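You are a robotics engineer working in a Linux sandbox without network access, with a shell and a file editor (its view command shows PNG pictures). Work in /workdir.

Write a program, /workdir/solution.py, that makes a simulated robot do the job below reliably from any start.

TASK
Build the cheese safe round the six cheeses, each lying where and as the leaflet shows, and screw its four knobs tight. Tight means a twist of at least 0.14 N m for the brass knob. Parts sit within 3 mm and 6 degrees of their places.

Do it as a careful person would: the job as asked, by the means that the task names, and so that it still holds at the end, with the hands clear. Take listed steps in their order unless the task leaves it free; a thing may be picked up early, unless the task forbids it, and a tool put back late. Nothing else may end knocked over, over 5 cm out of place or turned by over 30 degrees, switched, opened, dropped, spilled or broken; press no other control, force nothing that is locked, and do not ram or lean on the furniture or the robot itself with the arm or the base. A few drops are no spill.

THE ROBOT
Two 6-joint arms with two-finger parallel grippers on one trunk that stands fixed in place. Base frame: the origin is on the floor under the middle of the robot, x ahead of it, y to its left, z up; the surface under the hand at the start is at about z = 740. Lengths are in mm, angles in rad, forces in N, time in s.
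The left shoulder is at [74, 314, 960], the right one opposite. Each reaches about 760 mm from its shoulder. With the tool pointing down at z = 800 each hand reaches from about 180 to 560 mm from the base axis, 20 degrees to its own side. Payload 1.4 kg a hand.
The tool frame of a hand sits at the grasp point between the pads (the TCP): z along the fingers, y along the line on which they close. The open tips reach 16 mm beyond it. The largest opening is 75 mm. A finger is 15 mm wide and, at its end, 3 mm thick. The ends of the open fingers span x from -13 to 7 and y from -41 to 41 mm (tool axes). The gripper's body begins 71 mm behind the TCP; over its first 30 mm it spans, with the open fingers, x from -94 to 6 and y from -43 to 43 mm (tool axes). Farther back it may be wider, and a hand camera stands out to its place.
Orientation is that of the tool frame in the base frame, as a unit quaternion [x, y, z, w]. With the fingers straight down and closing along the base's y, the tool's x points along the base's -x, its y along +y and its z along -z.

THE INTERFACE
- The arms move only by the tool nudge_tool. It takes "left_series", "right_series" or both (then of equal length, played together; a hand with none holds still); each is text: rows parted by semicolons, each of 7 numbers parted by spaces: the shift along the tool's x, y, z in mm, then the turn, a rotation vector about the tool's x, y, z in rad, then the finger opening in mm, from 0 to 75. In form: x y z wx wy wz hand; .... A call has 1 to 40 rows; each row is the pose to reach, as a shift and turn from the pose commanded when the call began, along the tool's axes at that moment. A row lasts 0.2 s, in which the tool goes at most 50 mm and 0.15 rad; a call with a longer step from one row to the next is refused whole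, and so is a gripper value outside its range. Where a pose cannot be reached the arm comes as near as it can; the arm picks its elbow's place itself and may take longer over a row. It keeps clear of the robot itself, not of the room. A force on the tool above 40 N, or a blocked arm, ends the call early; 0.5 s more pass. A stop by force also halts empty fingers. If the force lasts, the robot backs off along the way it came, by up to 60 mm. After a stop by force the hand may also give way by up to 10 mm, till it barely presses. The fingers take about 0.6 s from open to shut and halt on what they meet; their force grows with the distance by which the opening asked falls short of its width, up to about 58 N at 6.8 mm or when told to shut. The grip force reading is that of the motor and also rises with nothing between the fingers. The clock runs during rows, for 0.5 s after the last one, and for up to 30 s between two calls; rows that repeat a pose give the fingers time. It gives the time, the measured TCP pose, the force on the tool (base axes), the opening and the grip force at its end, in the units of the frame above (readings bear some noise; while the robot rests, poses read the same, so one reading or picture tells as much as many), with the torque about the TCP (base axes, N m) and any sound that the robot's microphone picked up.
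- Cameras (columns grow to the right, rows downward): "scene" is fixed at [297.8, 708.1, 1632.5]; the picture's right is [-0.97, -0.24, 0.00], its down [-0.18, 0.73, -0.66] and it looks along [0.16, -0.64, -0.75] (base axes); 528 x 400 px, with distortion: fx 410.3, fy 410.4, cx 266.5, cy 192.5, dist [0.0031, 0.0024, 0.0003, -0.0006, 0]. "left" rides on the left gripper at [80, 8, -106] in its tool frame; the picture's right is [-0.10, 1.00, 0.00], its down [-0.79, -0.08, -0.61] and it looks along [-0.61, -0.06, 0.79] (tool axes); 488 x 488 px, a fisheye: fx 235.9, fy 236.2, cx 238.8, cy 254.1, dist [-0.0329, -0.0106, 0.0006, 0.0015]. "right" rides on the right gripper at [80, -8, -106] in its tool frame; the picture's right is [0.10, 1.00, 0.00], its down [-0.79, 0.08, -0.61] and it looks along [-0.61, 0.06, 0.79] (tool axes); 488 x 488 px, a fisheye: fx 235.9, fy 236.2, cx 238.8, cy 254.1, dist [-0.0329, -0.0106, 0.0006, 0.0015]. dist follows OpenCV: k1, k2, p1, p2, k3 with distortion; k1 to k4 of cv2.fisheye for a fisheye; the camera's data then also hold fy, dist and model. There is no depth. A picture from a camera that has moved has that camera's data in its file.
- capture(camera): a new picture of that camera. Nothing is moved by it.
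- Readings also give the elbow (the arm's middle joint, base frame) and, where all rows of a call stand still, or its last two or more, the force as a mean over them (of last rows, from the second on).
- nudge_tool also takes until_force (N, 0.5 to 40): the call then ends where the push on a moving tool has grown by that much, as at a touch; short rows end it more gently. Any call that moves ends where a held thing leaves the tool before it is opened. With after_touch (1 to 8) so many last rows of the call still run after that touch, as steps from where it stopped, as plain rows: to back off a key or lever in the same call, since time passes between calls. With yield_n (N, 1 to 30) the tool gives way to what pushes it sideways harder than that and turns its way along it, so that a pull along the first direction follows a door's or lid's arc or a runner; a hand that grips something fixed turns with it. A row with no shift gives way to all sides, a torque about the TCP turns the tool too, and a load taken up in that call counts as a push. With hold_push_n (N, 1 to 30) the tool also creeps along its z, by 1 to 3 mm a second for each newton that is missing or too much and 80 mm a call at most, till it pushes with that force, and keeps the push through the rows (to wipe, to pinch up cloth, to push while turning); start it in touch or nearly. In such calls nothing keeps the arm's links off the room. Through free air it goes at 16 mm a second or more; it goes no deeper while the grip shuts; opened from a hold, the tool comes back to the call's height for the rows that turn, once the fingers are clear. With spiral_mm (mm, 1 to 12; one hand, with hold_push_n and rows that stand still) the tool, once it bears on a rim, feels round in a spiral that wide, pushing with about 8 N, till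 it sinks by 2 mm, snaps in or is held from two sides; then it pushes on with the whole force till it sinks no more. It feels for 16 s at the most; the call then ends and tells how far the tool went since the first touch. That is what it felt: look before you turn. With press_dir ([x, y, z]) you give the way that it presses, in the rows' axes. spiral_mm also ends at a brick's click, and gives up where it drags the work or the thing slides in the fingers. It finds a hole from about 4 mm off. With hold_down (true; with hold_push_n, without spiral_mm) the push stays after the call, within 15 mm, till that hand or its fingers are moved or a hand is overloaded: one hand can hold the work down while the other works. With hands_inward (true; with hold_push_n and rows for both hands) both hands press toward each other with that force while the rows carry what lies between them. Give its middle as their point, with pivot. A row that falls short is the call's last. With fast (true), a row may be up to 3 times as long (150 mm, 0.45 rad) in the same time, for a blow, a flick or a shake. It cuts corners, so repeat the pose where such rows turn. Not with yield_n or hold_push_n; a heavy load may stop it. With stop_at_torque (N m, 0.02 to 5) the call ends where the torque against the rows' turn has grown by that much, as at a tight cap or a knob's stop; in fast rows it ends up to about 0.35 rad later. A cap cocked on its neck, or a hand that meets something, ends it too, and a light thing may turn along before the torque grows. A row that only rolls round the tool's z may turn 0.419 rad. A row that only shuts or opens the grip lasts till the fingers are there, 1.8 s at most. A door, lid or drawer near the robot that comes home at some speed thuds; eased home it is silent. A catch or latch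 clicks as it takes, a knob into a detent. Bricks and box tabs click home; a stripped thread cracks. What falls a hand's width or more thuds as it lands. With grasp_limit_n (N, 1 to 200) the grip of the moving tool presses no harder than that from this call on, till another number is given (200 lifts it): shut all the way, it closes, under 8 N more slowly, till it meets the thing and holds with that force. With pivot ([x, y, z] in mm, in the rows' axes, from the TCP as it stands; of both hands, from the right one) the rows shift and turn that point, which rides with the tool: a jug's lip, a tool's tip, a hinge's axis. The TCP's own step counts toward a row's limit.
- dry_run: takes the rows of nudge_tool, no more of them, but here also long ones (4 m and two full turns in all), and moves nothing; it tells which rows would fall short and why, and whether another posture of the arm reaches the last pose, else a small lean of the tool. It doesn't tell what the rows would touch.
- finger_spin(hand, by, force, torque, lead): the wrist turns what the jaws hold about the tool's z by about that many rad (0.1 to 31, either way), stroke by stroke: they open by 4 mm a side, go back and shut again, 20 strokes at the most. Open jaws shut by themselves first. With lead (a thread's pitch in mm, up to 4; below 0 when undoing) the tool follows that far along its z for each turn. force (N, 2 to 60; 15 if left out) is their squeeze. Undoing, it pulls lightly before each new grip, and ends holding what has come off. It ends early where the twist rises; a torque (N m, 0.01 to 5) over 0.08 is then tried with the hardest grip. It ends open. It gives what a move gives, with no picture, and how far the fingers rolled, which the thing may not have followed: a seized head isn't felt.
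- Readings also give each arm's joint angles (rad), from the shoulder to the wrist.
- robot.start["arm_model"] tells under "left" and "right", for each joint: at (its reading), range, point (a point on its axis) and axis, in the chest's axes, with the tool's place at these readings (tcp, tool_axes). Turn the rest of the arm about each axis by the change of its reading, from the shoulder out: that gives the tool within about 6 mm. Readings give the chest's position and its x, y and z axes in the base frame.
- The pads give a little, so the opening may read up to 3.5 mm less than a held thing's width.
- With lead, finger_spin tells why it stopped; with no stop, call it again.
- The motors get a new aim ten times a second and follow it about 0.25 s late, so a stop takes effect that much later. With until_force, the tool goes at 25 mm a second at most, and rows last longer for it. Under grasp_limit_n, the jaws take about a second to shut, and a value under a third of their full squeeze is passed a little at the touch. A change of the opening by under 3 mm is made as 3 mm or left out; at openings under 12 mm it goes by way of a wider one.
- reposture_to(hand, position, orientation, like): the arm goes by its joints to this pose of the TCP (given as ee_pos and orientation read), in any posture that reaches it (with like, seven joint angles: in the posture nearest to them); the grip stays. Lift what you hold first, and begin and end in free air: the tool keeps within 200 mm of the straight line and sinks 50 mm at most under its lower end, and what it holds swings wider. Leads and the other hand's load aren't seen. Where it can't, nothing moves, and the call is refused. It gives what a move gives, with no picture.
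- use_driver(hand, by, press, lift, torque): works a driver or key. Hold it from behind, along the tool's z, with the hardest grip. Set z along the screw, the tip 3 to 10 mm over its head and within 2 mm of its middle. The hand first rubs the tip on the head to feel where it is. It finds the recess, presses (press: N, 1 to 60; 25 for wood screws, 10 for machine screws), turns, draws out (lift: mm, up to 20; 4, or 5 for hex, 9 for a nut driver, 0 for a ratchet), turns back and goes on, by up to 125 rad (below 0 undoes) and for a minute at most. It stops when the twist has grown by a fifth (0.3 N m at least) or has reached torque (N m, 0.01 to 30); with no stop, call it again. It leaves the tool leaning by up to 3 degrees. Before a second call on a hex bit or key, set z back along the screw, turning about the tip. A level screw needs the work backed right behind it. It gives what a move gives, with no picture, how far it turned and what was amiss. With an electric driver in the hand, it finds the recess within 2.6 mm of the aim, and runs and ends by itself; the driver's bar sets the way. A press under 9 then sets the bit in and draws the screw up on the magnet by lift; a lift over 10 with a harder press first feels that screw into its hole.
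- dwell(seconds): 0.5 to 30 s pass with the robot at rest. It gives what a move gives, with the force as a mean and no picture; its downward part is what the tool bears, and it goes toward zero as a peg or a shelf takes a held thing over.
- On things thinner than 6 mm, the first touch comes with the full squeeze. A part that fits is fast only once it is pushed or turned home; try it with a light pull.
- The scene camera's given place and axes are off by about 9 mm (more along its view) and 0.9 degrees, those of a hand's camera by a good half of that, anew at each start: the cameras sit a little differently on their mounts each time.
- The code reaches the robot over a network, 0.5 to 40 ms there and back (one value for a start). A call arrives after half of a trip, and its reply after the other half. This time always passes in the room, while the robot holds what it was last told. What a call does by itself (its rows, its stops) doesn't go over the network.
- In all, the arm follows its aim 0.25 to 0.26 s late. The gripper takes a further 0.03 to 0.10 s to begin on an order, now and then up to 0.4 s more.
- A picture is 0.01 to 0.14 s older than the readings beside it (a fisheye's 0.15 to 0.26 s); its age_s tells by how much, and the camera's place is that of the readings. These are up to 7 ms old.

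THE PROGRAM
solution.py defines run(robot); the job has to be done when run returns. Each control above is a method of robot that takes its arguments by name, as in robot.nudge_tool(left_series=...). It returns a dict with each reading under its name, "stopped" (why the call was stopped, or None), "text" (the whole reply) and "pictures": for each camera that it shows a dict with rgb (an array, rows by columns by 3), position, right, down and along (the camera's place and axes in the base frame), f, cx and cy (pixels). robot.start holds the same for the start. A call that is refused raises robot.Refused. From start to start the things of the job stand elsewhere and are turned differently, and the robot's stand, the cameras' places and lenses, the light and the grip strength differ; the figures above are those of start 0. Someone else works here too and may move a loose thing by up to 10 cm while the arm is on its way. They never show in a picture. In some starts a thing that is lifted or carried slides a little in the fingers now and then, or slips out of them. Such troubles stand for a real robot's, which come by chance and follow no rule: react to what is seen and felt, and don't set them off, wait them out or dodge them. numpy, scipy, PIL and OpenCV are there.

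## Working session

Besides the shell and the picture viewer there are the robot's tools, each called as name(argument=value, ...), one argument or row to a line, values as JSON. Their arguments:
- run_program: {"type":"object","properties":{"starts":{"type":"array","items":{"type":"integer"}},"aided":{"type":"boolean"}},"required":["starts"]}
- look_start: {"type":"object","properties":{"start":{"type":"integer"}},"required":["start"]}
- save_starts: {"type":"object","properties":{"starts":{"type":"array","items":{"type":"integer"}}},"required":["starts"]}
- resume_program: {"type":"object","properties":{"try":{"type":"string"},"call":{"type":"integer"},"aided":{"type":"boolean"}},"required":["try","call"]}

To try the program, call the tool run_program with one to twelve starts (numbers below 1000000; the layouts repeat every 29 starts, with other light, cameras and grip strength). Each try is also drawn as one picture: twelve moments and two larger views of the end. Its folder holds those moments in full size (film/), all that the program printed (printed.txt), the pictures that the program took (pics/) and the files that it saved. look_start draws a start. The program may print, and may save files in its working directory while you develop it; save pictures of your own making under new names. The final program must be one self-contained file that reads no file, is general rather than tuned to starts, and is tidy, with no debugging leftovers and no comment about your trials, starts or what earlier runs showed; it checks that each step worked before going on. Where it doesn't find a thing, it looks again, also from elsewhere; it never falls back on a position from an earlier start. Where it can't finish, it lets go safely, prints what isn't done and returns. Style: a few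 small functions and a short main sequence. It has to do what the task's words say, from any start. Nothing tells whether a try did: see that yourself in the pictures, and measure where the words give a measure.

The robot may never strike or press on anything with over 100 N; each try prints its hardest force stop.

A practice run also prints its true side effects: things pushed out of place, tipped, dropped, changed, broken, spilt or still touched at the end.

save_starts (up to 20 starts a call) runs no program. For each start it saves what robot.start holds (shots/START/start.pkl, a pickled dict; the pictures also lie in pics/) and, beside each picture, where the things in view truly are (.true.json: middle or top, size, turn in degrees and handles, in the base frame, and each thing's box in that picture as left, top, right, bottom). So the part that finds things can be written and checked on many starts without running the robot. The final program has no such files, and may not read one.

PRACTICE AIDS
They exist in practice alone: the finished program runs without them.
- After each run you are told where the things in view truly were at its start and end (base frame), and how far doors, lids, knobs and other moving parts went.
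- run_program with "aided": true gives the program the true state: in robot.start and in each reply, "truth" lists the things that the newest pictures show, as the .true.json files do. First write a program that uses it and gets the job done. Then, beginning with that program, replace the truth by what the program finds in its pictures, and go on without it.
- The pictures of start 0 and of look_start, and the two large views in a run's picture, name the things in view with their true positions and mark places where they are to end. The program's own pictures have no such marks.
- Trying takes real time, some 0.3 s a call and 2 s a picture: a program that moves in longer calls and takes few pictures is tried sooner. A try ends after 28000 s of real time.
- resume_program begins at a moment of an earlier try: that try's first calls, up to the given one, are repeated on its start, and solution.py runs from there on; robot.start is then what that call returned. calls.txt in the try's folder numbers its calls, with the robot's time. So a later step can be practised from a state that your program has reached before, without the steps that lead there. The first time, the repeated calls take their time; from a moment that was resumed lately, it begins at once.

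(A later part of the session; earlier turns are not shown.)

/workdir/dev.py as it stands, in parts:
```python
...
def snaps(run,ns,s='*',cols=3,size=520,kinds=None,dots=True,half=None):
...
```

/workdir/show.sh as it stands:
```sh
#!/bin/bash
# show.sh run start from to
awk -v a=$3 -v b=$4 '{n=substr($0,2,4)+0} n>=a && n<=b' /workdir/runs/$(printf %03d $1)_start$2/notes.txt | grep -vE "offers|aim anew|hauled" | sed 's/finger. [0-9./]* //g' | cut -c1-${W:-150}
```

View /workdir/tmp/m.png

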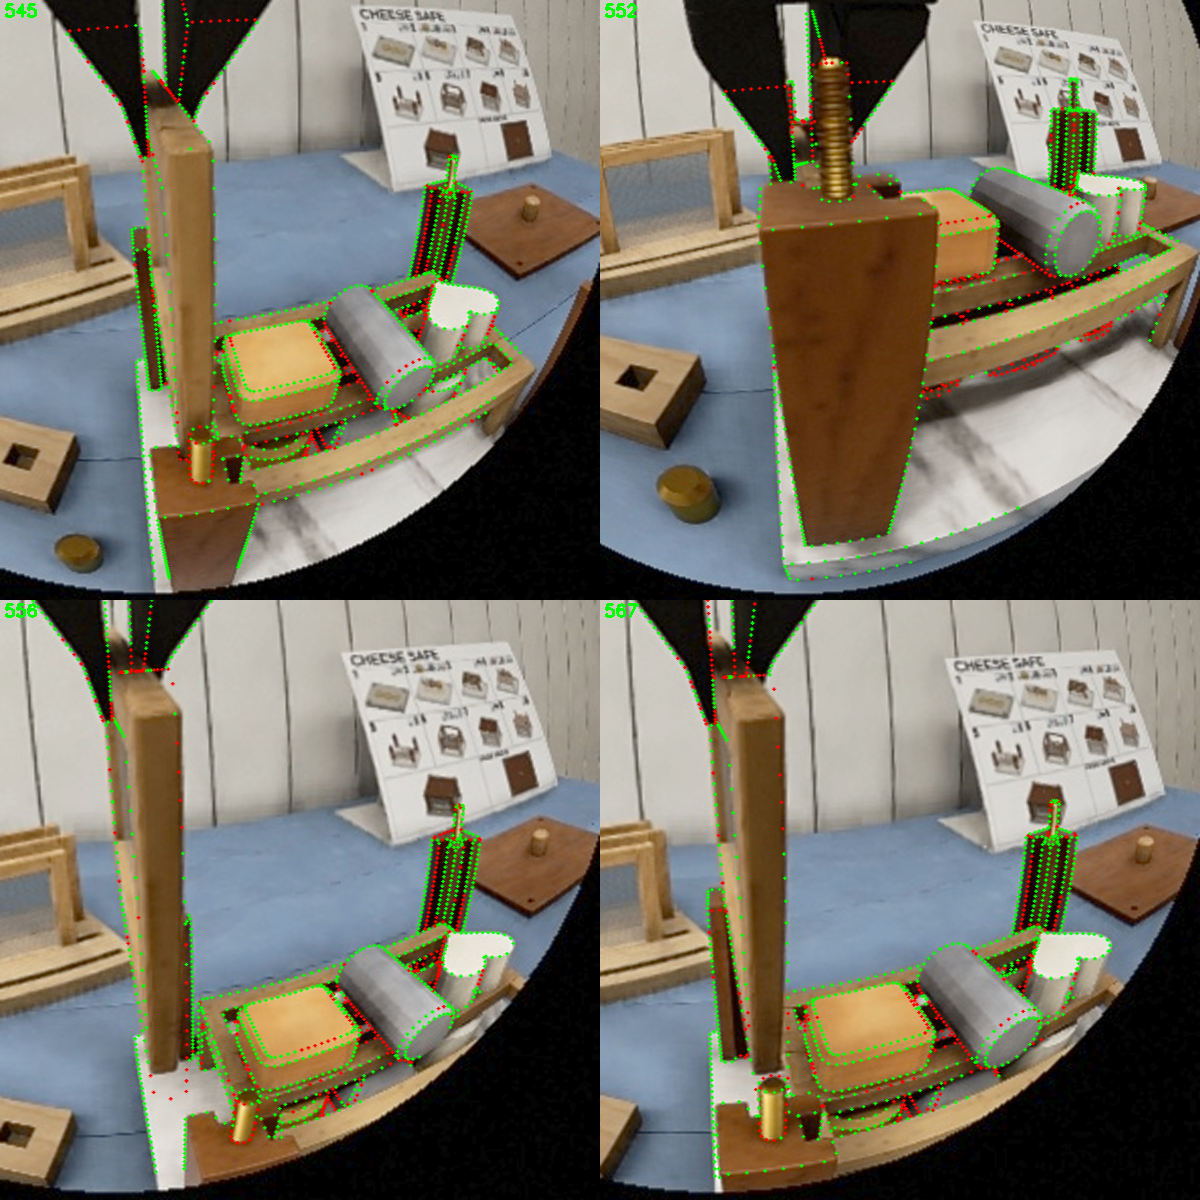

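```bash
cd /workdir; diff <(sed -n '/^def peck/,/^def misfit/p' tmp/src_048/h_main.py) <(sed -n '/^def peck/,/^def misfit/p' src/h_main.py); for a in "23 700 730" "28 660 680" "26 625 650" "27 665 690"; do set -- $a; echo == $a; W=120 ./show.sh 50 $1 $2 $3 | grep -v "step \|: base" | tail -12; done
```

```text
2a3
>     free = arm.lag()
9a11,18
>         if arm.held.kind in PANELS and np.linalg.norm(arm.lag() - free) > 5:
>             return
> 
> 
> def in_line(thing, goal):
>     """Whether a part on its way down still lies along its socket, grooves or studs."""
>     aside, turn = np.linalg.norm((thing.pose() - goal)[:2, 3]), gap(thing.pose(), goal)[1]
>     return aside < 8 and (turn < 3 * DEG or thing.kind not in PANELS)
32c41,42
<         if (thing.pose() - job.base.pose() @ local)[2, 3] < depth - 3.8:
---
>         goal = job.base.pose() @ local
>         if (thing.pose() - goal)[2, 3] < depth - 3.8 and in_line(thing, goal):
35c45
<             feel_stud(job, thing, (job.base.pose() @ local)[2, 3] + depth)
---
>             feel_stud(job, thing, goal[2, 3] + depth)
44c54,58
<     for n in range(13):
---
>     if thing.kind in PANELS:
>         arm.line(holding(arm, goal, POST_HEIGHT - 18), 7)
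>         if check_hold(job, arm, job.base, local) < 0.45 or not in_line(thing, goal):
>             raise Trouble("a corner of the panel has missed its groove")
>     for _ in range(12):
47,50c61
<             arm.line(holding(arm, goal, max(height - (12 if n == 0 else 35), 4)), 7)
<             if n == 0 and thing.kind in PANELS:
<                 if check_hold(job, arm, job.base, local) < 0.45 or gap(thing.pose(), goal)[1] > 3 * DEG:
<                     raise Trouble("a corner of the panel has missed its groove")
---
>             arm.line(holding(arm, goal, max(height - 35, 4)), 7)
55c66
<     if (thing.pose() - goal)[2, 3] > 3:
---
>     if (thing.pose() - goal)[2, 3] > 3 or not in_line(thing, goal):
== 23 700 730
[ 711  1138]   see left 0.73: long 0.75/132  
[ 711  1138]   see left 0.64: shelf 0.67/167 pyramid 0.24/26 heart 0.62/71 log 0.59/81 square 0.69/44 post 0.53/51 post 
[ 714  1142]   try 0 0 [  0.6   1.  113.9  -0.    0.1  -0. ]
[ 719  1146]   see left 0.70: long 0.72/131  
[ 719  1146]   see left 0.64: shelf 0.73/165 pyramid 0.35/27 heart 0.60/71 log 0.56/82 square 0.67/50 post 0.54/60 post 
[ 719  1146]    -> [ -0.7  -1.1 105.   -0.1   0.4  -0.1] [ 0.12 -1.11  1.78]
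[ 721  1148]   see left 0.68: long 0.70/126  
[ 721  1148]   see left 0.65: shelf 0.75/165 pyramid 0.46/27 yellow 0.51/8 heart 0.58/68 log 0.59/82 square 0.66/56 post
[ 728  1157]   see left 0.48: long 0.64/20 WIDE1 0.04 
[ 728  1157]   see left 0.55: post 0.89/17 post 0.44/64 short 0.82/11  
[ 728  1157]   home [ 6.9  0.2 13.6 -0.2 -5.4  0.4] [ 0.35 -0.43 -3.49]
[ 728  1157] trouble the long sticks on its way down
== 28 660 680
[ 662  1104]   try 0 0 [  0.2  -0.  112.6   0.1   0.1  -0.1]
[ 668  1109]   see left 0.74: long 0.76/130  
[ 668  1109]   see left 0.63: shelf 0.73/160 pyramid 0.35/27 heart 0.59/71 log 0.51/82 square 0.75/49 post 0.49/52 post 
[ 668  1109]    -> [ -0.    0.4 103.4   0.3   0.   -0.1] [ 0.81 -0.    1.29]
[ 670  1111]   see left 0.76: long 0.78/127  
[ 677  1120]   see left 0.46: long 0.62/21 WIDE1 0.05 
[ 677  1120]   see left 0.59: post 0.89/15 post 0.53/72 short 0.67/14  
[ 677  1120]   home [-12.8   0.   17.3   0.1   7.1   0.1] [ 1.17  1.24 -3.47]
[ 677  1120] trouble the long sticks on its way down
== 26 625 650
[ 628  1096]   grip 7.0 45.3 [-0.52  0.01 -0.66]
[ 631  1099]   see left 0.82: panel rack 0.79/215 long 0.84/172 long 0.85/111  
[ 632  1099]   see left 0.71: short 0.73/95  
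[ 632  1099]   in hand [-0.42 -0.14  2.3  -0.5  -1.2  -0.25] lag [-0.26  0.81  1.21] 7.0 45.1
[ 634  1107]   see left 0.70: short 0.72/100  
[ 634  1107]   over [  2.9  19.4 127.6   0.   -0.3  -0.2]
[ 637  1110]   see left 0.74: short 0.76/100  
[ 640  1114]   try 0 0 [ -0.5  -0.6 113.3  -0.    0.1  -0.1]
[ 646  1119]   see left 0.75: short 0.77/97  
[ 646  1119]    -> [  0.7  -0.3 105.7  -0.2  -0.7   0.2] [ 0.5   1.48 -2.35]
[ 648  1121]   see left 0.65: short 0.75/93 WIDE3 0.47 
[ 648  1121] trouble a corner of the panel has missed its groove
== 27 665 690
[ 667  1263]   try 0.65 1.13 [ -0.8  -0.5 112.7  -0.1  -0.3   0.1]
[ 674  1270]   see right 0.56: short 0.58/96  
[ 674  1270]    -> [ -8.1  -0.9 103.9   0.    1.4   0.3] [-3.19 -2.08 -3.74]
[ 678  1275]   try -0.65 1.13 [  0.3  -0.8 112.5   0.1  -0.2  -0.2]
[ 684  1280]   see right 0.60: short 0.62/97  
[ 684  1280]    -> [ -1.8  -0.9 103.7   0.1   0.6   0. ] [ 0.09 -0.72 -0.79]
[ 686  1282]   see right 0.53: short 0.63/91 WIDE1 0.50 
[ 686  1282] trouble a corner of the panel has missed its groove
[ 690  1289]   see right 0.48: short 0.50/95  
[ 690  1289]   over [ -0.9 -17.7 126.3  -0.    0.5  -0. ]
```

```bash
cd /workdir; cat src/c_belief.py
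```

```text
# ---------------------------------------------------------------- what is known, and how pictures improve it

def spread(*values):
    """Six standard deviations from three in mm and three in degrees."""
    return np.array(values, float) * (1, 1, 1, DEG, DEG, DEG)


def lying(shift, turn):
    return spread(shift, shift, 0.25, 0.15, 0.15, turn)


class Belief:
    """The mean and covariance of all small unknown errors: of the arms, the cameras and the things."""

    def __init__(self):
        self.mean, self.cov = np.zeros(0), np.zeros((0, 0))
        self.things, self.arms, self.table = [], [], np.all(np.abs(GRID - (470, -50)) < (340, 600), 2)

    def add(self, sigma):
        index = slice(len(self.mean), len(self.mean) + len(sigma))
        self.mean, self.cov = np.pad(self.mean, (0, len(sigma))), np.pad(self.cov, (0, len(sigma)))
        self.loosen(index, sigma)
        return index

    def loosen(self, index, sigma):
        self.cov = self.cov.copy()
        self.cov[index, index] += np.diag(np.square(sigma))

    def reset(self, index, sigma):
        self.mean[index] = self.cov[index] = self.cov[:, index] = 0
        self.loosen(index, sigma)

    def learn(self, slope, surprise, sigma):
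        """Takes in one measurement that grows with the unknowns by `slope`."""
        gain = self.cov @ slope / (slope @ self.cov @ slope + sigma ** 2)
        self.mean, self.cov = self.mean + gain * surprise, self.cov - np.outer(gain, slope @ self.cov)

    def bodies(self):
        known = [t for t in self.things if t.known and getattr(t.parent, "known", True)]
        return known + [part for arm in self.arms for part in arm.parts]


class Frame:
    """An uncertain pose that rides on a parent frame (None: the room)."""

    def __init__(self, belief, kind=None):
        self.belief, self.kind, self.shape, self.index = belief, kind, SHAPES.get(kind), belief.add(np.zeros(6))
        self.parent, self.pivot, self.rest, self.known = None, np.eye(4), np.eye(4), False
        self.trail, self.losses = [], 0

    def put(self, parent, local, sigma, pivot=None):
        self.parent, self.pivot, self.known = parent, local if pivot is None else pivot, True
        self.rest = inv(self.pivot) @ local
        self.belief.reset(self.index, sigma)
        return self

    def loosen(self, sigma):
        self.belief.loosen(self.index, sigma)

    def lose(self, shift=0.0):
        """Notes that a thing has to be looked for, and where it was last."""
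        self.trail, self.losses = self.trail[-1:] + [shifted(self.pose(), shift)], self.losses + 1
        self.put(None, self.pose(), np.zeros(6)).known = False

    def local(self):
        return self.pivot @ twist(self.belief.mean[self.index]) @ self.rest

    def pose(self):
        return self.local() if self.parent is None else self.parent.pose() @ self.local()

    def middle(self):
        return apply(self.pose(), self.shape.middle)

    def top(self):
        return apply(self.pose(), self.shape.cloud)[:, 2].max()

    def tilt(self):
        return np.arccos(np.clip(self.pose()[2, 2], -1, 1))

    def jacobian(self):
        """How the frame moves in the room (as a twist) with each unknown."""
        J = np.zeros((6, len(self.belief.mean))) if self.parent is None else self.parent.jacobian()
        G = self.pose() @ inv(self.rest)
        R = G[:3, :3]
        J[:, self.index] = np.block([[R, np.cross(G[:3, 3], R.T).T], [0 * R, R]])
        return J

    def rides_on(self, frame):
        return self is frame or (self.parent is not None and self.parent.rides_on(frame))

    def with_riders(self):
        return [t for t in self.belief.things if t is self or (t.known and t.rides_on(self))]


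def capped(turns, limit=0.15):
    return turns / np.maximum(np.abs(turns).max(-1, keepdims=True) / limit, 1)


class Linkage:
    """An arm whose true joint angles differ from the readings.

    They do so by offsets, by sag, by slack that comes and goes, and by a trim: turns of the joints, capped in size,
    that shift the tool so that the readings are about true where the hand points down ahead of the shoulder.
    """

    OFFSET = np.array([0.35, 0.35, 0.4, 3.8, 1.6, 3.5]) * DEG
    SAG = np.array([0.0, 0.05, 0.04, 0.3, 0.45, 0.3]) * DEG
    SLACK = np.array([0.13, 0.08, 0.1, 0.2, 0.2, 0.3]) * DEG

    def __init__(self, belief, side, q, mount):
        self.belief, self.side, self.q, self.mount, self.tints = belief, side, q, mount, []
        self.offset, self.sag, self.slack, self.trim = (
            belief.add(sigma) for sigma in (self.OFFSET, 0.7 * self.SAG, self.SLACK, (3, 2.5, 3)))
        self.foot, self.camera = Frame(belief), Frame(belief).put(self, mount, spread(4, 4, 6, 0.4, 0.55, 0.4))
        self.parts = [Frame(belief, kind).put(self, np.eye(4), np.zeros(6)) for kind in ("finger+", "finger-", "palm")]
        self.foot.put(None, np.eye(4), spread(1.5, 1.5, 1.5, 0.25, 0.35, 0), pose((60, 300 * side, 920)))
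        belief.mean[self.foot.index] = spread(0, 0, 0, 0, -0.85, 0)
        tie = np.eye(len(belief.mean))
        tie[self.trim, self.offset] = -motions(*chain(side, ik(side, pose((400, 300 * side, 800), DOWN))))[:3]
        belief.cov = tie @ belief.cov @ tie.T
        self.set_reading(q, 75.0)
        belief.arms.append(self)

    def set_reading(self, q, width):
        b, keep = self.belief, np.exp(-np.abs(q - self.q).sum() / 0.6)
        b.mean[self.slack] *= keep
        b.cov[self.slack] *= keep
        b.cov[:, self.slack] *= keep
        b.cov[self.slack, self.slack] += np.diag(self.SLACK ** 2 * (1 - keep ** 2))
        self.q, self.width, self.cache = q, width, (None, None)
        for finger, sign in zip(self.parts, (1, -1)):
            finger.pivot = pose(sign * width / 2 * EY)

    def error(self, q):
        """How far the joints truly lie from these readings, and how that grows with the sag and with the trim."""
        x, links = self.belief.mean, chain(self.side, q)
        load = gravity(*links)
        trims = capped((x[self.trim] + np.eye(4, 3)) @ np.linalg.inv(motions(*links) + 1e-9 * np.eye(6))[:, :3].T)
        return x[self.offset] + x[self.slack] + (self.SAG + x[self.sag]) * load + trims[3], load, trims[:3] - trims[3]

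    def links_at(self, q):
        """The true joint points, joint axes and tool pose for some readings."""
        F, (points, axes, T) = self.foot.pose(), chain(self.side, q + self.error(q)[0])
        return apply(F, points), axes @ F[:3, :3].T, F @ T

    def links(self):
        if self.cache[0] != self.belief.mean.tobytes():
            self.cache = self.belief.mean.tobytes(), self.links_at(self.q)
        return self.cache[1]

    def pose(self):
        return self.links()[2]

    def jacobian(self):
        (points, axes, _), (_, load, trims) = self.links(), self.error(self.q)
        J, S = self.foot.jacobian(), motions(points, axes, np.eye(4))
        J[:, self.offset], J[:, self.slack], J[:, self.sag], J[:, self.trim] = S, S, S * load, S @ trims.T
        return J

    def rides_on(self, frame):
        return self is frame


def link_balls(points, axes):
    """Centres and radii of balls that cover an arm from its shoulder to its wrist."""
    upper, fore = np.linspace(points[1], points[2], 6), np.linspace(points[2], points[3], 7)
    return np.vstack([upper, fore, points[4], points[4] + 45 * unit(np.cross(points[4] - points[3], axes[3]))]), 45.0


def tone(rgb):
    """Log brightness, log red over blue, and greenness."""
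    r, g, b = np.moveaxis(np.log(rgb + 10), -1, 0)
    return np.stack([np.log(rgb.mean(-1) + 10), r - b, g - (r + b) / 2], -1)


class Picture:
    """A fisheye picture, with the readings of both arms at its time."""

    def __init__(self, data, arm):
        self.arm, self.readings = arm, [(a.q, a.width) for a in arm.belief.arms]
        self.focal, self.centre = np.array([data["f"], data["fy"]]), np.array([data["cx"] + 1.3, data["cy"] + 0.3])
        self.dist, self.raw = data["dist"], data["rgb"]
        self.rgb = cv2.GaussianBlur(self.raw.astype(np.float32), (0, 0), 0.6)
        tones = tone(self.rgb[20:230:3, 60:430:3]).reshape(-1, 3)
        arm.tints.append(np.percentile(tones[tones[:, 0] >= np.median(tones[:, 0]), 1], 20))
        self.cast = np.array([0, np.median(arm.tints) + 0.29, 0])

    def recall(self):
        """Sets the arms' models as they stood for this picture."""
        for arm, reading in zip(self.arm.belief.arms, self.readings):
            arm.set_reading(*reading)
        return self

    def project(self, X):
        r = np.hypot(X[..., 0], X[..., 1]) + 1e-9
        angle = np.arctan2(r, X[..., 2])
        bent = angle * np.polyval([*self.dist[::-1], 1], np.minimum(angle, 1.5) ** 2)
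        return X[..., :2] * (bent / r)[..., None] * self.focal + self.centre

    def shows(self, uv):
        return np.linalg.norm(uv - 243.5, axis=-1) < 233

    def tones(self, rgb):
        return tone(rgb) - self.cast * np.clip((252 - rgb.max(-1, keepdims=True)) / 20, 0, 1)

    def colours(self, uv):
        return cv2.remap(self.rgb, uv.astype(np.float32), None, cv2.INTER_CUBIC).clip(0, 255)


def cast_rays(picture, rays, owner=None, solid=None):
    """Distance, paint and upward share of the normal of what each ray meets first, its own solid aside."""
    belief, eye = picture.arm.belief, picture.arm.camera.pose()[:3, 3]
    depth = np.where(rays[:, 2] < -0.05, (TABLE - eye[2]) / np.minimum(rays[:, 2], -0.05), 1e4)
    on_table = belief.table[cells(eye + depth[:, None] * rays)]
    paint, upward = np.where(on_table, PAINT["table"], PAINT["vague"]), np.ones(len(rays))
    for body in belief.bodies():
        T = body.pose()
        origin, local = apply(inv(T), eye), rays @ T[:3, :3]
        for k, s in enumerate(body.shape.solids):
            to_centre = s.centre - origin
            near = np.maximum(local @ to_centre, 0) ** 2 > to_centre @ to_centre - s.radius ** 2
            near = np.flatnonzero(near if owner is None else near & ((owner != id(body)) | (solid != k)))
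            if len(near):
                t, normal = s.hit(origin, local[near])
                first = (t < depth[near]) & (t > 30)  # nearer than that is only the camera's own housing
                near = near[first]
                depth[near], paint[near], upward[near] = t[first], s.paint, normal[first] @ T[2, :3]
    for arm in belief.arms:
        if arm is not picture.arm:
            centres, radius = link_balls(*arm.links()[:2])
            t = rays @ (centres - eye).T
            t = np.where((t > 0) & (np.sum((centres - eye) ** 2, 1) - t ** 2 < radius ** 2), t, np.inf).min(1)
            paint[t < depth] = PAINT["vague"]
            depth = np.minimum(depth, t)
    return depth, paint, upward


def shade(x):
    """What is added to tones and their spreads so far ahead of the robot, whose shadow may fall there."""
    return np.multiply.outer(np.clip((260 - x) / 50, 0, 1), (-0.7, 0, 0, 0.6, 0.1, 0.04))


def expected(paint, upward, P):
    tones = TONES[paint] + shade(P[:, 0]) * ((P[:, 2] < TABLE + 80) & (paint != PAINT["black"]))[:, None]
    tones[:, 0] -= np.where(paint == PAINT["black"], 0, 0.7 * (1 - np.clip(upward, 0, 1)))
    return tones


def distinct(sides):
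    """Whether the tones on the two sides of each edge differ enough to be sure that it shows."""
    return np.linalg.norm((sides[:, 0, :3] - sides[:, 1, :3]) / (0.3, 0.3, 0.15), axis=1) > 1


def visible_edges(picture, bodies, faint=False):
    """For each body, the edge points in view and the tones expected on their left and right."""
    C, rows = picture.arm.camera.pose(), []
    for body in bodies:
        T, s = body.pose(), body.shape
        to_eye = apply(inv(T), C[:3, 3]) - s.points
        far = np.linalg.norm(to_eye, axis=1)
        left, right = np.sum(s.left * to_eye, 1) / far, np.sum(s.right * to_eye, 1) / far
        use = (np.maximum(left, right) > 0) & (s.crease | (np.minimum(left, right) < 0)) & (far < 750)
        use &= picture.shows(picture.project(apply(inv(C) @ T, s.points))) & (s.paint != PAINT["vague"])
        i = np.flatnonzero(use)
        rows.append((i, np.full(len(i), id(body)), s.solid[i], s.paint[i], -unit(to_eye[i]) @ T[:3, :3].T, far[i],
                     np.column_stack([left[i], right[i]]), np.column_stack([s.left[i], s.right[i]]).reshape(-1, 2, 3) @ T[2, :3]))
    index, owner, solid, paint, rays, far, facing, upward = map(np.concatenate, zip(*rows))
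    depth, behind, behind_up = cast_rays(picture, rays, owner, solid)
    sides = np.stack([expected(np.where(faces, paint, behind), np.where(faces, up, behind_up), C[:3, 3] + (rays.T * far).T)
                      for faces, up in zip(facing.T > 0, upward.T)], 1)
    sliver = (facing.min(1) > 0) & (facing.min(1) < 0.12)
    seen = (depth > far - 2.0) & (distinct(sides) | faint) & ~sliver
    seen &= (behind != PAINT["vague"]) | (depth > far + 10) | (facing.min(1) > 0)
    return {b: (index[m], sides[m]) for b in bodies for m in [seen & (owner == id(b))] if m.sum() >= 6}


def edges_in_view(picture, bodies):
    return sum(len(index) for index, _ in visible_edges(picture, bodies).values())


def edge_geometry(picture, body, index):
    """Where edge points fall in the picture, the edges' normals there, and how they shift with a twist of the body."""
    C, T = picture.arm.camera.pose(), body.pose()
    X = apply(T, body.shape.points[index])
    seen = apply(inv(C), X)
    uv = picture.project(seen)
    slope = (picture.project(seen[:, None] + 0.01 * C[:3, :3]) - uv[:, None]) / 0.01
    along = unit(np.einsum("ni,nij->nj", body.shape.along[index] @ T[:3, :3].T, slope))
    normal = along[:, ::-1] * (-1, 1)
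    g = np.einsum("nij,nj->ni", slope, normal)
    return uv, normal, np.hstack([g, np.cross(X, g)])


def search_edges(picture, uv, normal, sides, sigma):
    """The likeliest edge on each normal: its offset in pixels and the belief in it."""
    reach = int(2.5 * sigma.max()) + 2
    steps = np.arange(-2 * reach - 4, 2 * reach + 5) / 2
    profile = picture.colours(uv[:, None] + steps[:, None] * normal[:, None])
    tones, steps = picture.tones(profile), steps[4:-4]
    rise = np.linalg.norm(profile[:, 2:] - profile[:, :-2], axis=2)
    before, here, after = rise[:, 2:-4], rise[:, 3:-3], rise[:, 4:-2]
    offset = steps + 0.25 * np.clip((after - before) / np.maximum(2 * here - before - after, 1e-6), -1, 1)
    offset -= 0.2 * np.tanh(2 * (tones[:, :-8, 0] - tones[:, 8:, 0]))
    strength = (here / (profile[:, 4:-4].mean(2) + 25) / 0.1) ** 2
    misfit = sum(np.minimum((((t - sides[:, k, None, :3]) / sides[:, k, None, 3:]) ** 2).sum(2), 9)
                 for k, t in enumerate((tones[:, :-8], tones[:, 8:])))
    chance = ((here > before) & (here >= after)) * strength / (1 + strength) * np.exp(-misfit / 4)
    chance *= np.exp(-0.5 * (offset / sigma[:, None]) ** 2)
    best = np.arange(len(uv)), chance.argmax(1)
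    return offset[best], chance[best] / (chance.sum(1) + 0.04)


def fit(picture, bodies, rounds=7, widest=12.0, jolt=0.0):
    """Fits the bodies' edges to the picture, updates the belief, and tells how well each body matched (0 to 1)."""
    belief, camera = picture.arm.belief, picture.arm.camera
    prior, scores, cov = belief.mean, {}, belief.cov
    belief.mean = prior + jolt
    for n in range(rounds):
        if n in (0, rounds // 2, rounds - 2):
            edges = visible_edges(picture, bodies, n == rounds - 2)
        H, pull, eye = np.zeros_like(cov), np.zeros_like(prior), camera.jacobian()
        for body, (index, sides) in edges.items():
            uv, normal, J = edge_geometry(picture, body, index)
            A = body.jacobian() - eye
            doubt = np.sqrt(np.maximum(np.sum(J @ (A @ belief.cov @ A.T) * J, 1), 0))
            sigma = np.hypot(0.7, np.minimum(doubt, widest) * max(0, 1 - n / (rounds - 2.0)) ** 2)
            offset, weight = search_edges(picture, uv, normal, sides, sigma)
            scores[body] = weight[distinct(sides)].sum() / max(distinct(sides).sum(), 1), distinct(sides).sum()
            weight *= min(1, 25 / (weight.sum() + 1e-6)) / (0.6 * sigma) ** 2
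            H += A.T @ (J.T * weight) @ J @ A
            pull += A.T @ (J.T @ (weight * offset))
        cov = np.linalg.solve(np.eye(len(H)) + belief.cov @ H, belief.cov)
        belief.mean = prior + cov @ (pull + H @ (belief.mean - prior))
    belief.cov = (cov + cov.T) / 2
    return scores


def overall(scores):
    return sum(match * n for match, n in scores) / (sum(n for _, n in scores) + 3)


def best_fit(picture, bodies, tries, enough=0.7):
    """Fits from several starting points, drawn from the belief, till one matches well."""
    belief, rng, results = picture.arm.belief, np.random.default_rng(0), []
    mean, cov = belief.mean, belief.cov
    while len(results) < tries and not (results and results[-1][0] > enough):
        belief.mean, belief.cov = mean, cov
        jolt = rng.multivariate_normal(0 * mean, cov, check_valid="ignore") if results else 0.0
        scores = fit(picture, bodies, 12, 8 if results else 12, jolt)
        results.append((overall(scores.values()), belief.mean, belief.cov))
    match, belief.mean, belief.cov = max(results, key=lambda result: result[0])
    return match
```

```bash
cd /workdir; export OMP_NUM_THREADS=1; sed -n '/^def snaps/,/^def plan_view/p' dev.py; python -c "
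import sys; sys.path.insert(0,'/workdir')
from dev import *
import cv2
ims=[]
for s,n in ((23,728),(28,677),(26,646),(26,648),(27,684),(27,686)):
    snaps(50,[n],s,cols=1,size=500)
    ims.append(cv2.imread('tmp/m.png'))
import numpy as np
cv2.imwrite('tmp/m.png', np.vstack([np.hstack(ims[:3]),np.hstack(ims[3:])]))
"
```

```text
def snaps(run,ns,s='*',cols=3,size=520,kinds=None,dots=True,half=None):
    ims=[]
    for n in ns:
        j,rows=pickle.load(open(rdir(run,s)+'/snaps/%04d.pkl'%n,'rb')); im=(255*(cv2.imdecode(j,1)/255.)**.7).astype(np.uint8)
        sel=[r[1] for r in rows if (r[0] in kinds if kinds else not r[0].startswith('finger'))] or [np.array([[0,0],[487,487.]])]
        uv=np.vstack(sel); c=(uv.min(0)+uv.max(0))/2; r=half or int(min(243,(uv.max(0)-uv.min(0)).max()/2+25)); c=np.clip(c,r,488-r).astype(int); k=size/(2*r)
        im=cv2.resize(im[c[1]-r:c[1]+r,c[0]-r:c[0]+r],(size,size),interpolation=cv2.INTER_CUBIC)
        for kind,uv,w in rows*dots:
            for p,ww in zip(uv,w): cv2.circle(im,tuple((((p-c+r+.5)*k-.5)*16).astype(int)),18,(0,255,0) if ww>.5 else (0,0,255),-1,cv2.LINE_AA,4)
        ims.append(im[::-1,::-1].copy())
    montage(ims,cols,labels=ns)
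def plan_view(job,k=.6):
```

View /workdir/tmp/m.png

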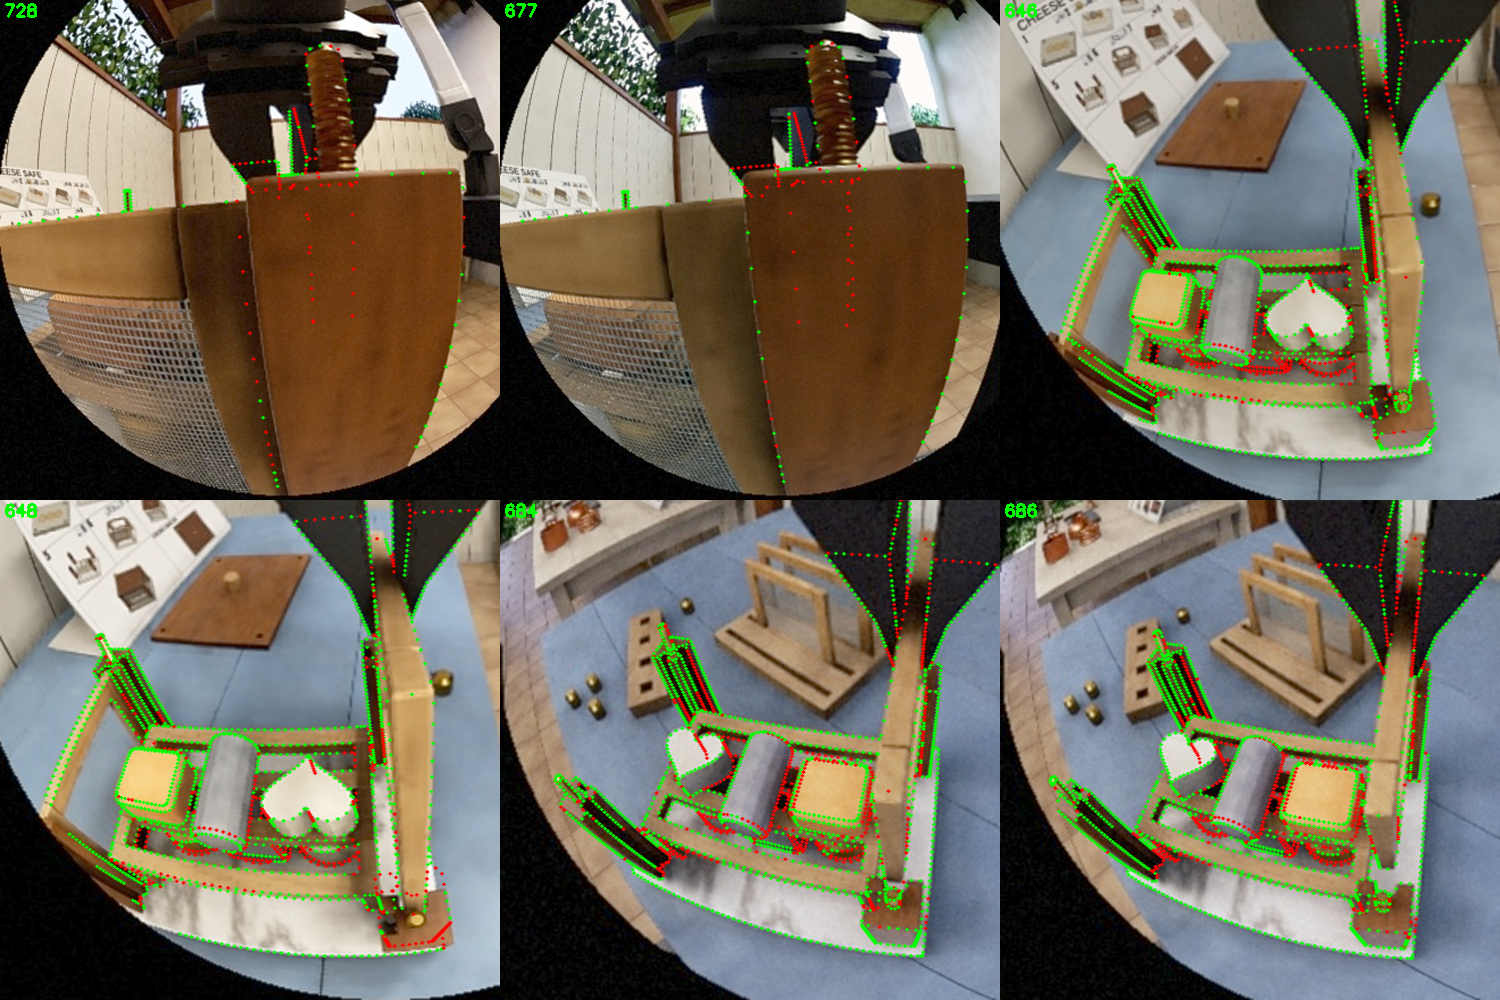

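```bash
cd /workdir; grep -h "PICK \(long\|short\)" runs/050_start*/notes.txt | awk '{print $(NF>0?0:0)}' | sed 's/.*PICK//' | awk '{print $1,$3,int($5+0.5)}' | sort | uniq -c | tr '\n' ';'; echo; grep -h "PICK \(long\|short\)" runs/048_start*/notes.txt | sed 's/.*PICK//' | awk '{print $1,$3,int($5+0.5)}' | sort | uniq -c | tr '\n' ';'; echo; W=130 ./show.sh 50 27 570 712 | grep -v "step \|: base\|: shelf" | grep -A70 "PICK short" | head -60; cat rp.py
```

```text
      1 long left 20;      5 long left 40;      4 long left 50;      4 long left 60;      2 long right 30;      1 long right 40;      1 short left 10;      3 short left 20;      2 short left 30;      5 short left 40;      6 short left 50;      1 short left 60;      3 short right 20;      1 short right 30;      2 short right 50;
      1 long left -14;      1 long left -25;      1 long left -7;      1 long left 12;      1 long left 20;      1 long left 21;      3 long left 30;      1 long left 32;      1 long left 4;      6 long left 40;      6 long left 50;      3 long left 60;      1 long right 20;      1 short left -4;      1 short left -9;      2 short left 0;      3 short left 20;      2 short left 25;      6 short left 30;      8 short left 40;      1 short left 50;      3 short right 20;      2 short right 50;
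[ 621  1207] PICK short 1.4 right tilt 19.98 w 8 [ 492.4 -257.7] 0.06 -> [ 442.7 -183.3  764.4    0.    -0.1 -148.7] 0.26 19.99
[ 623  1213]   see right 0.61: short 0.63/117  
[ 623  1213]   moved [ 0.2 -0.3 -0.1 -0.1  0.   0.1]
[ 624  1215]   at grasp [-0.5 -0.2  0.3 -0.2 -0.  -0. ] lag [ 0.43  0.14 -0.23]
[ 625  1216]   grip 7.3 30.3 [-0.38 -0.16 -0.18]
[ 628  1220]   see right 0.63: short 0.65/100  
[ 628  1220]   in hand [ 0.09  0.13  1.22 -0.25 -0.27  0.08] lag [ 0.45 -0.29  2.18] 7.3 30.1
[ 630  1222]   see right 0.57: short 0.58/96  
[ 630  1222]   over [ -0.4  17.5 125.   -0.2  -0.1   0.5]
[ 633  1225]   see right 0.63: short 0.65/97  
[ 636  1229]   try 0 0 [ -0.3   0.3 113.1  -0.1   0.    0.1]
[ 642  1235]   see right 0.60: short 0.62/96  
[ 642  1235]    -> [ -9.8   0.1 108.1   0.1   2.3   0.3] [-3.85 -2.66 -3.91]
[ 646  1240]   try 0 0 [  0.2   0.7 112.6   0.2   0.    0.1]
[ 652  1246]   see right 0.61: short 0.63/97  
[ 652  1246]    -> [ -8.3   1.  107.1   0.1   2.1   0.3] [-3.21 -1.81 -4.17]
[ 656  1251]   try 1.3 0.0 [ -1.1   1.3 113.2   0.1  -0.    0. ]
[ 663  1258]   see right 0.56: short 0.58/97  
[ 663  1258]    -> [ -8.3   1.1 105.2   0.3   2.1   0. ] [-2.42 -2.04 -4.2 ]
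[ 667  1263]   try 0.65 1.13 [ -0.8  -0.5 112.7  -0.1  -0.3   0.1]
[ 674  1270]   see right 0.56: short 0.58/96  
[ 674  1270]    -> [ -8.1  -0.9 103.9   0.    1.4   0.3] [-3.19 -2.08 -3.74]
[ 678  1275]   try -0.65 1.13 [  0.3  -0.8 112.5   0.1  -0.2  -0.2]
[ 684  1280]   see right 0.60: short 0.62/97  
[ 684  1280]    -> [ -1.8  -0.9 103.7   0.1   0.6   0. ] [ 0.09 -0.72 -0.79]
[ 686  1282]   see right 0.53: short 0.63/91 WIDE1 0.50 
[ 686  1282] trouble a corner of the panel has missed its groove
[ 690  1289]   see right 0.48: short 0.50/95  
[ 690  1289]   over [ -0.9 -17.7 126.3  -0.    0.5  -0. ]
[ 693  1293]   see right 0.59: short 0.61/92  
[ 696  1296]   try 0 0 [  0.6   0.2 113.    0.    0.2  -0.1]
[ 703  1303]   see right 0.52: short 0.54/88  
[ 703  1303]    -> [  0.7  -0.2 104.8  -0.1   0.2   0.1] [ 1.97  0.21 -3.06]
[ 705  1305]   see right 0.51: short 0.61/82 WIDE7 0.47 
[ 705  1305] trouble the short has slid too far in the fingers
[ 707  1309] TROUBLE the short has slid too far in the fingers
[ 708  1310] PUT DOWN short [ 321. -298.  740.    0.    0.  120.]
[ 710  1318]   see right 0.59: short 0.61/92  
"""Replay helpers: pictures and readings of a run"""
from dev import *
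import study2
class Replay:
    def __init__(s,run,start,name):
        s.job=ck(run,name,start); s.L={r['n']:r for r in log(run,start)}; s.P={r['n']:(last,f) for r,last,f in study2.pictures(run,start)}
    def at(s,n):
        while 'left_width' not in s.L[n]: n-=1
        for a in s.job.arms: a.read(s.L[n])
    def pic(s,n):
        last,f=s.P[n]; arm=s.job.left if 'left' in os.path.basename(f) else s.job.right
        s.at(n); return take(arm,study2.load(f),last[arm.hand+'_width'])
    def truth(s,n,name): return [t for t in study2.things(s.L[n]) if name in t['name']]
```

```bash
cd /workdir; export OMP_NUM_THREADS=1; python -c "
import sys; sys.path.insert(0,'/workdir')
from dev import *
import cv2
snaps(50,[630,633,642],27,cols=3,size=640,kinds=['short'],dots=False)
a=cv2.imread('tmp/m.png')
snaps(50,[630,633,642],27,cols=3,size=640,kinds=['short'])
b=cv2.imread('tmp/m.png')
cv2.imwrite('tmp/m.png', np.vstack([a,b]))
"
```

```text
(no output)
```

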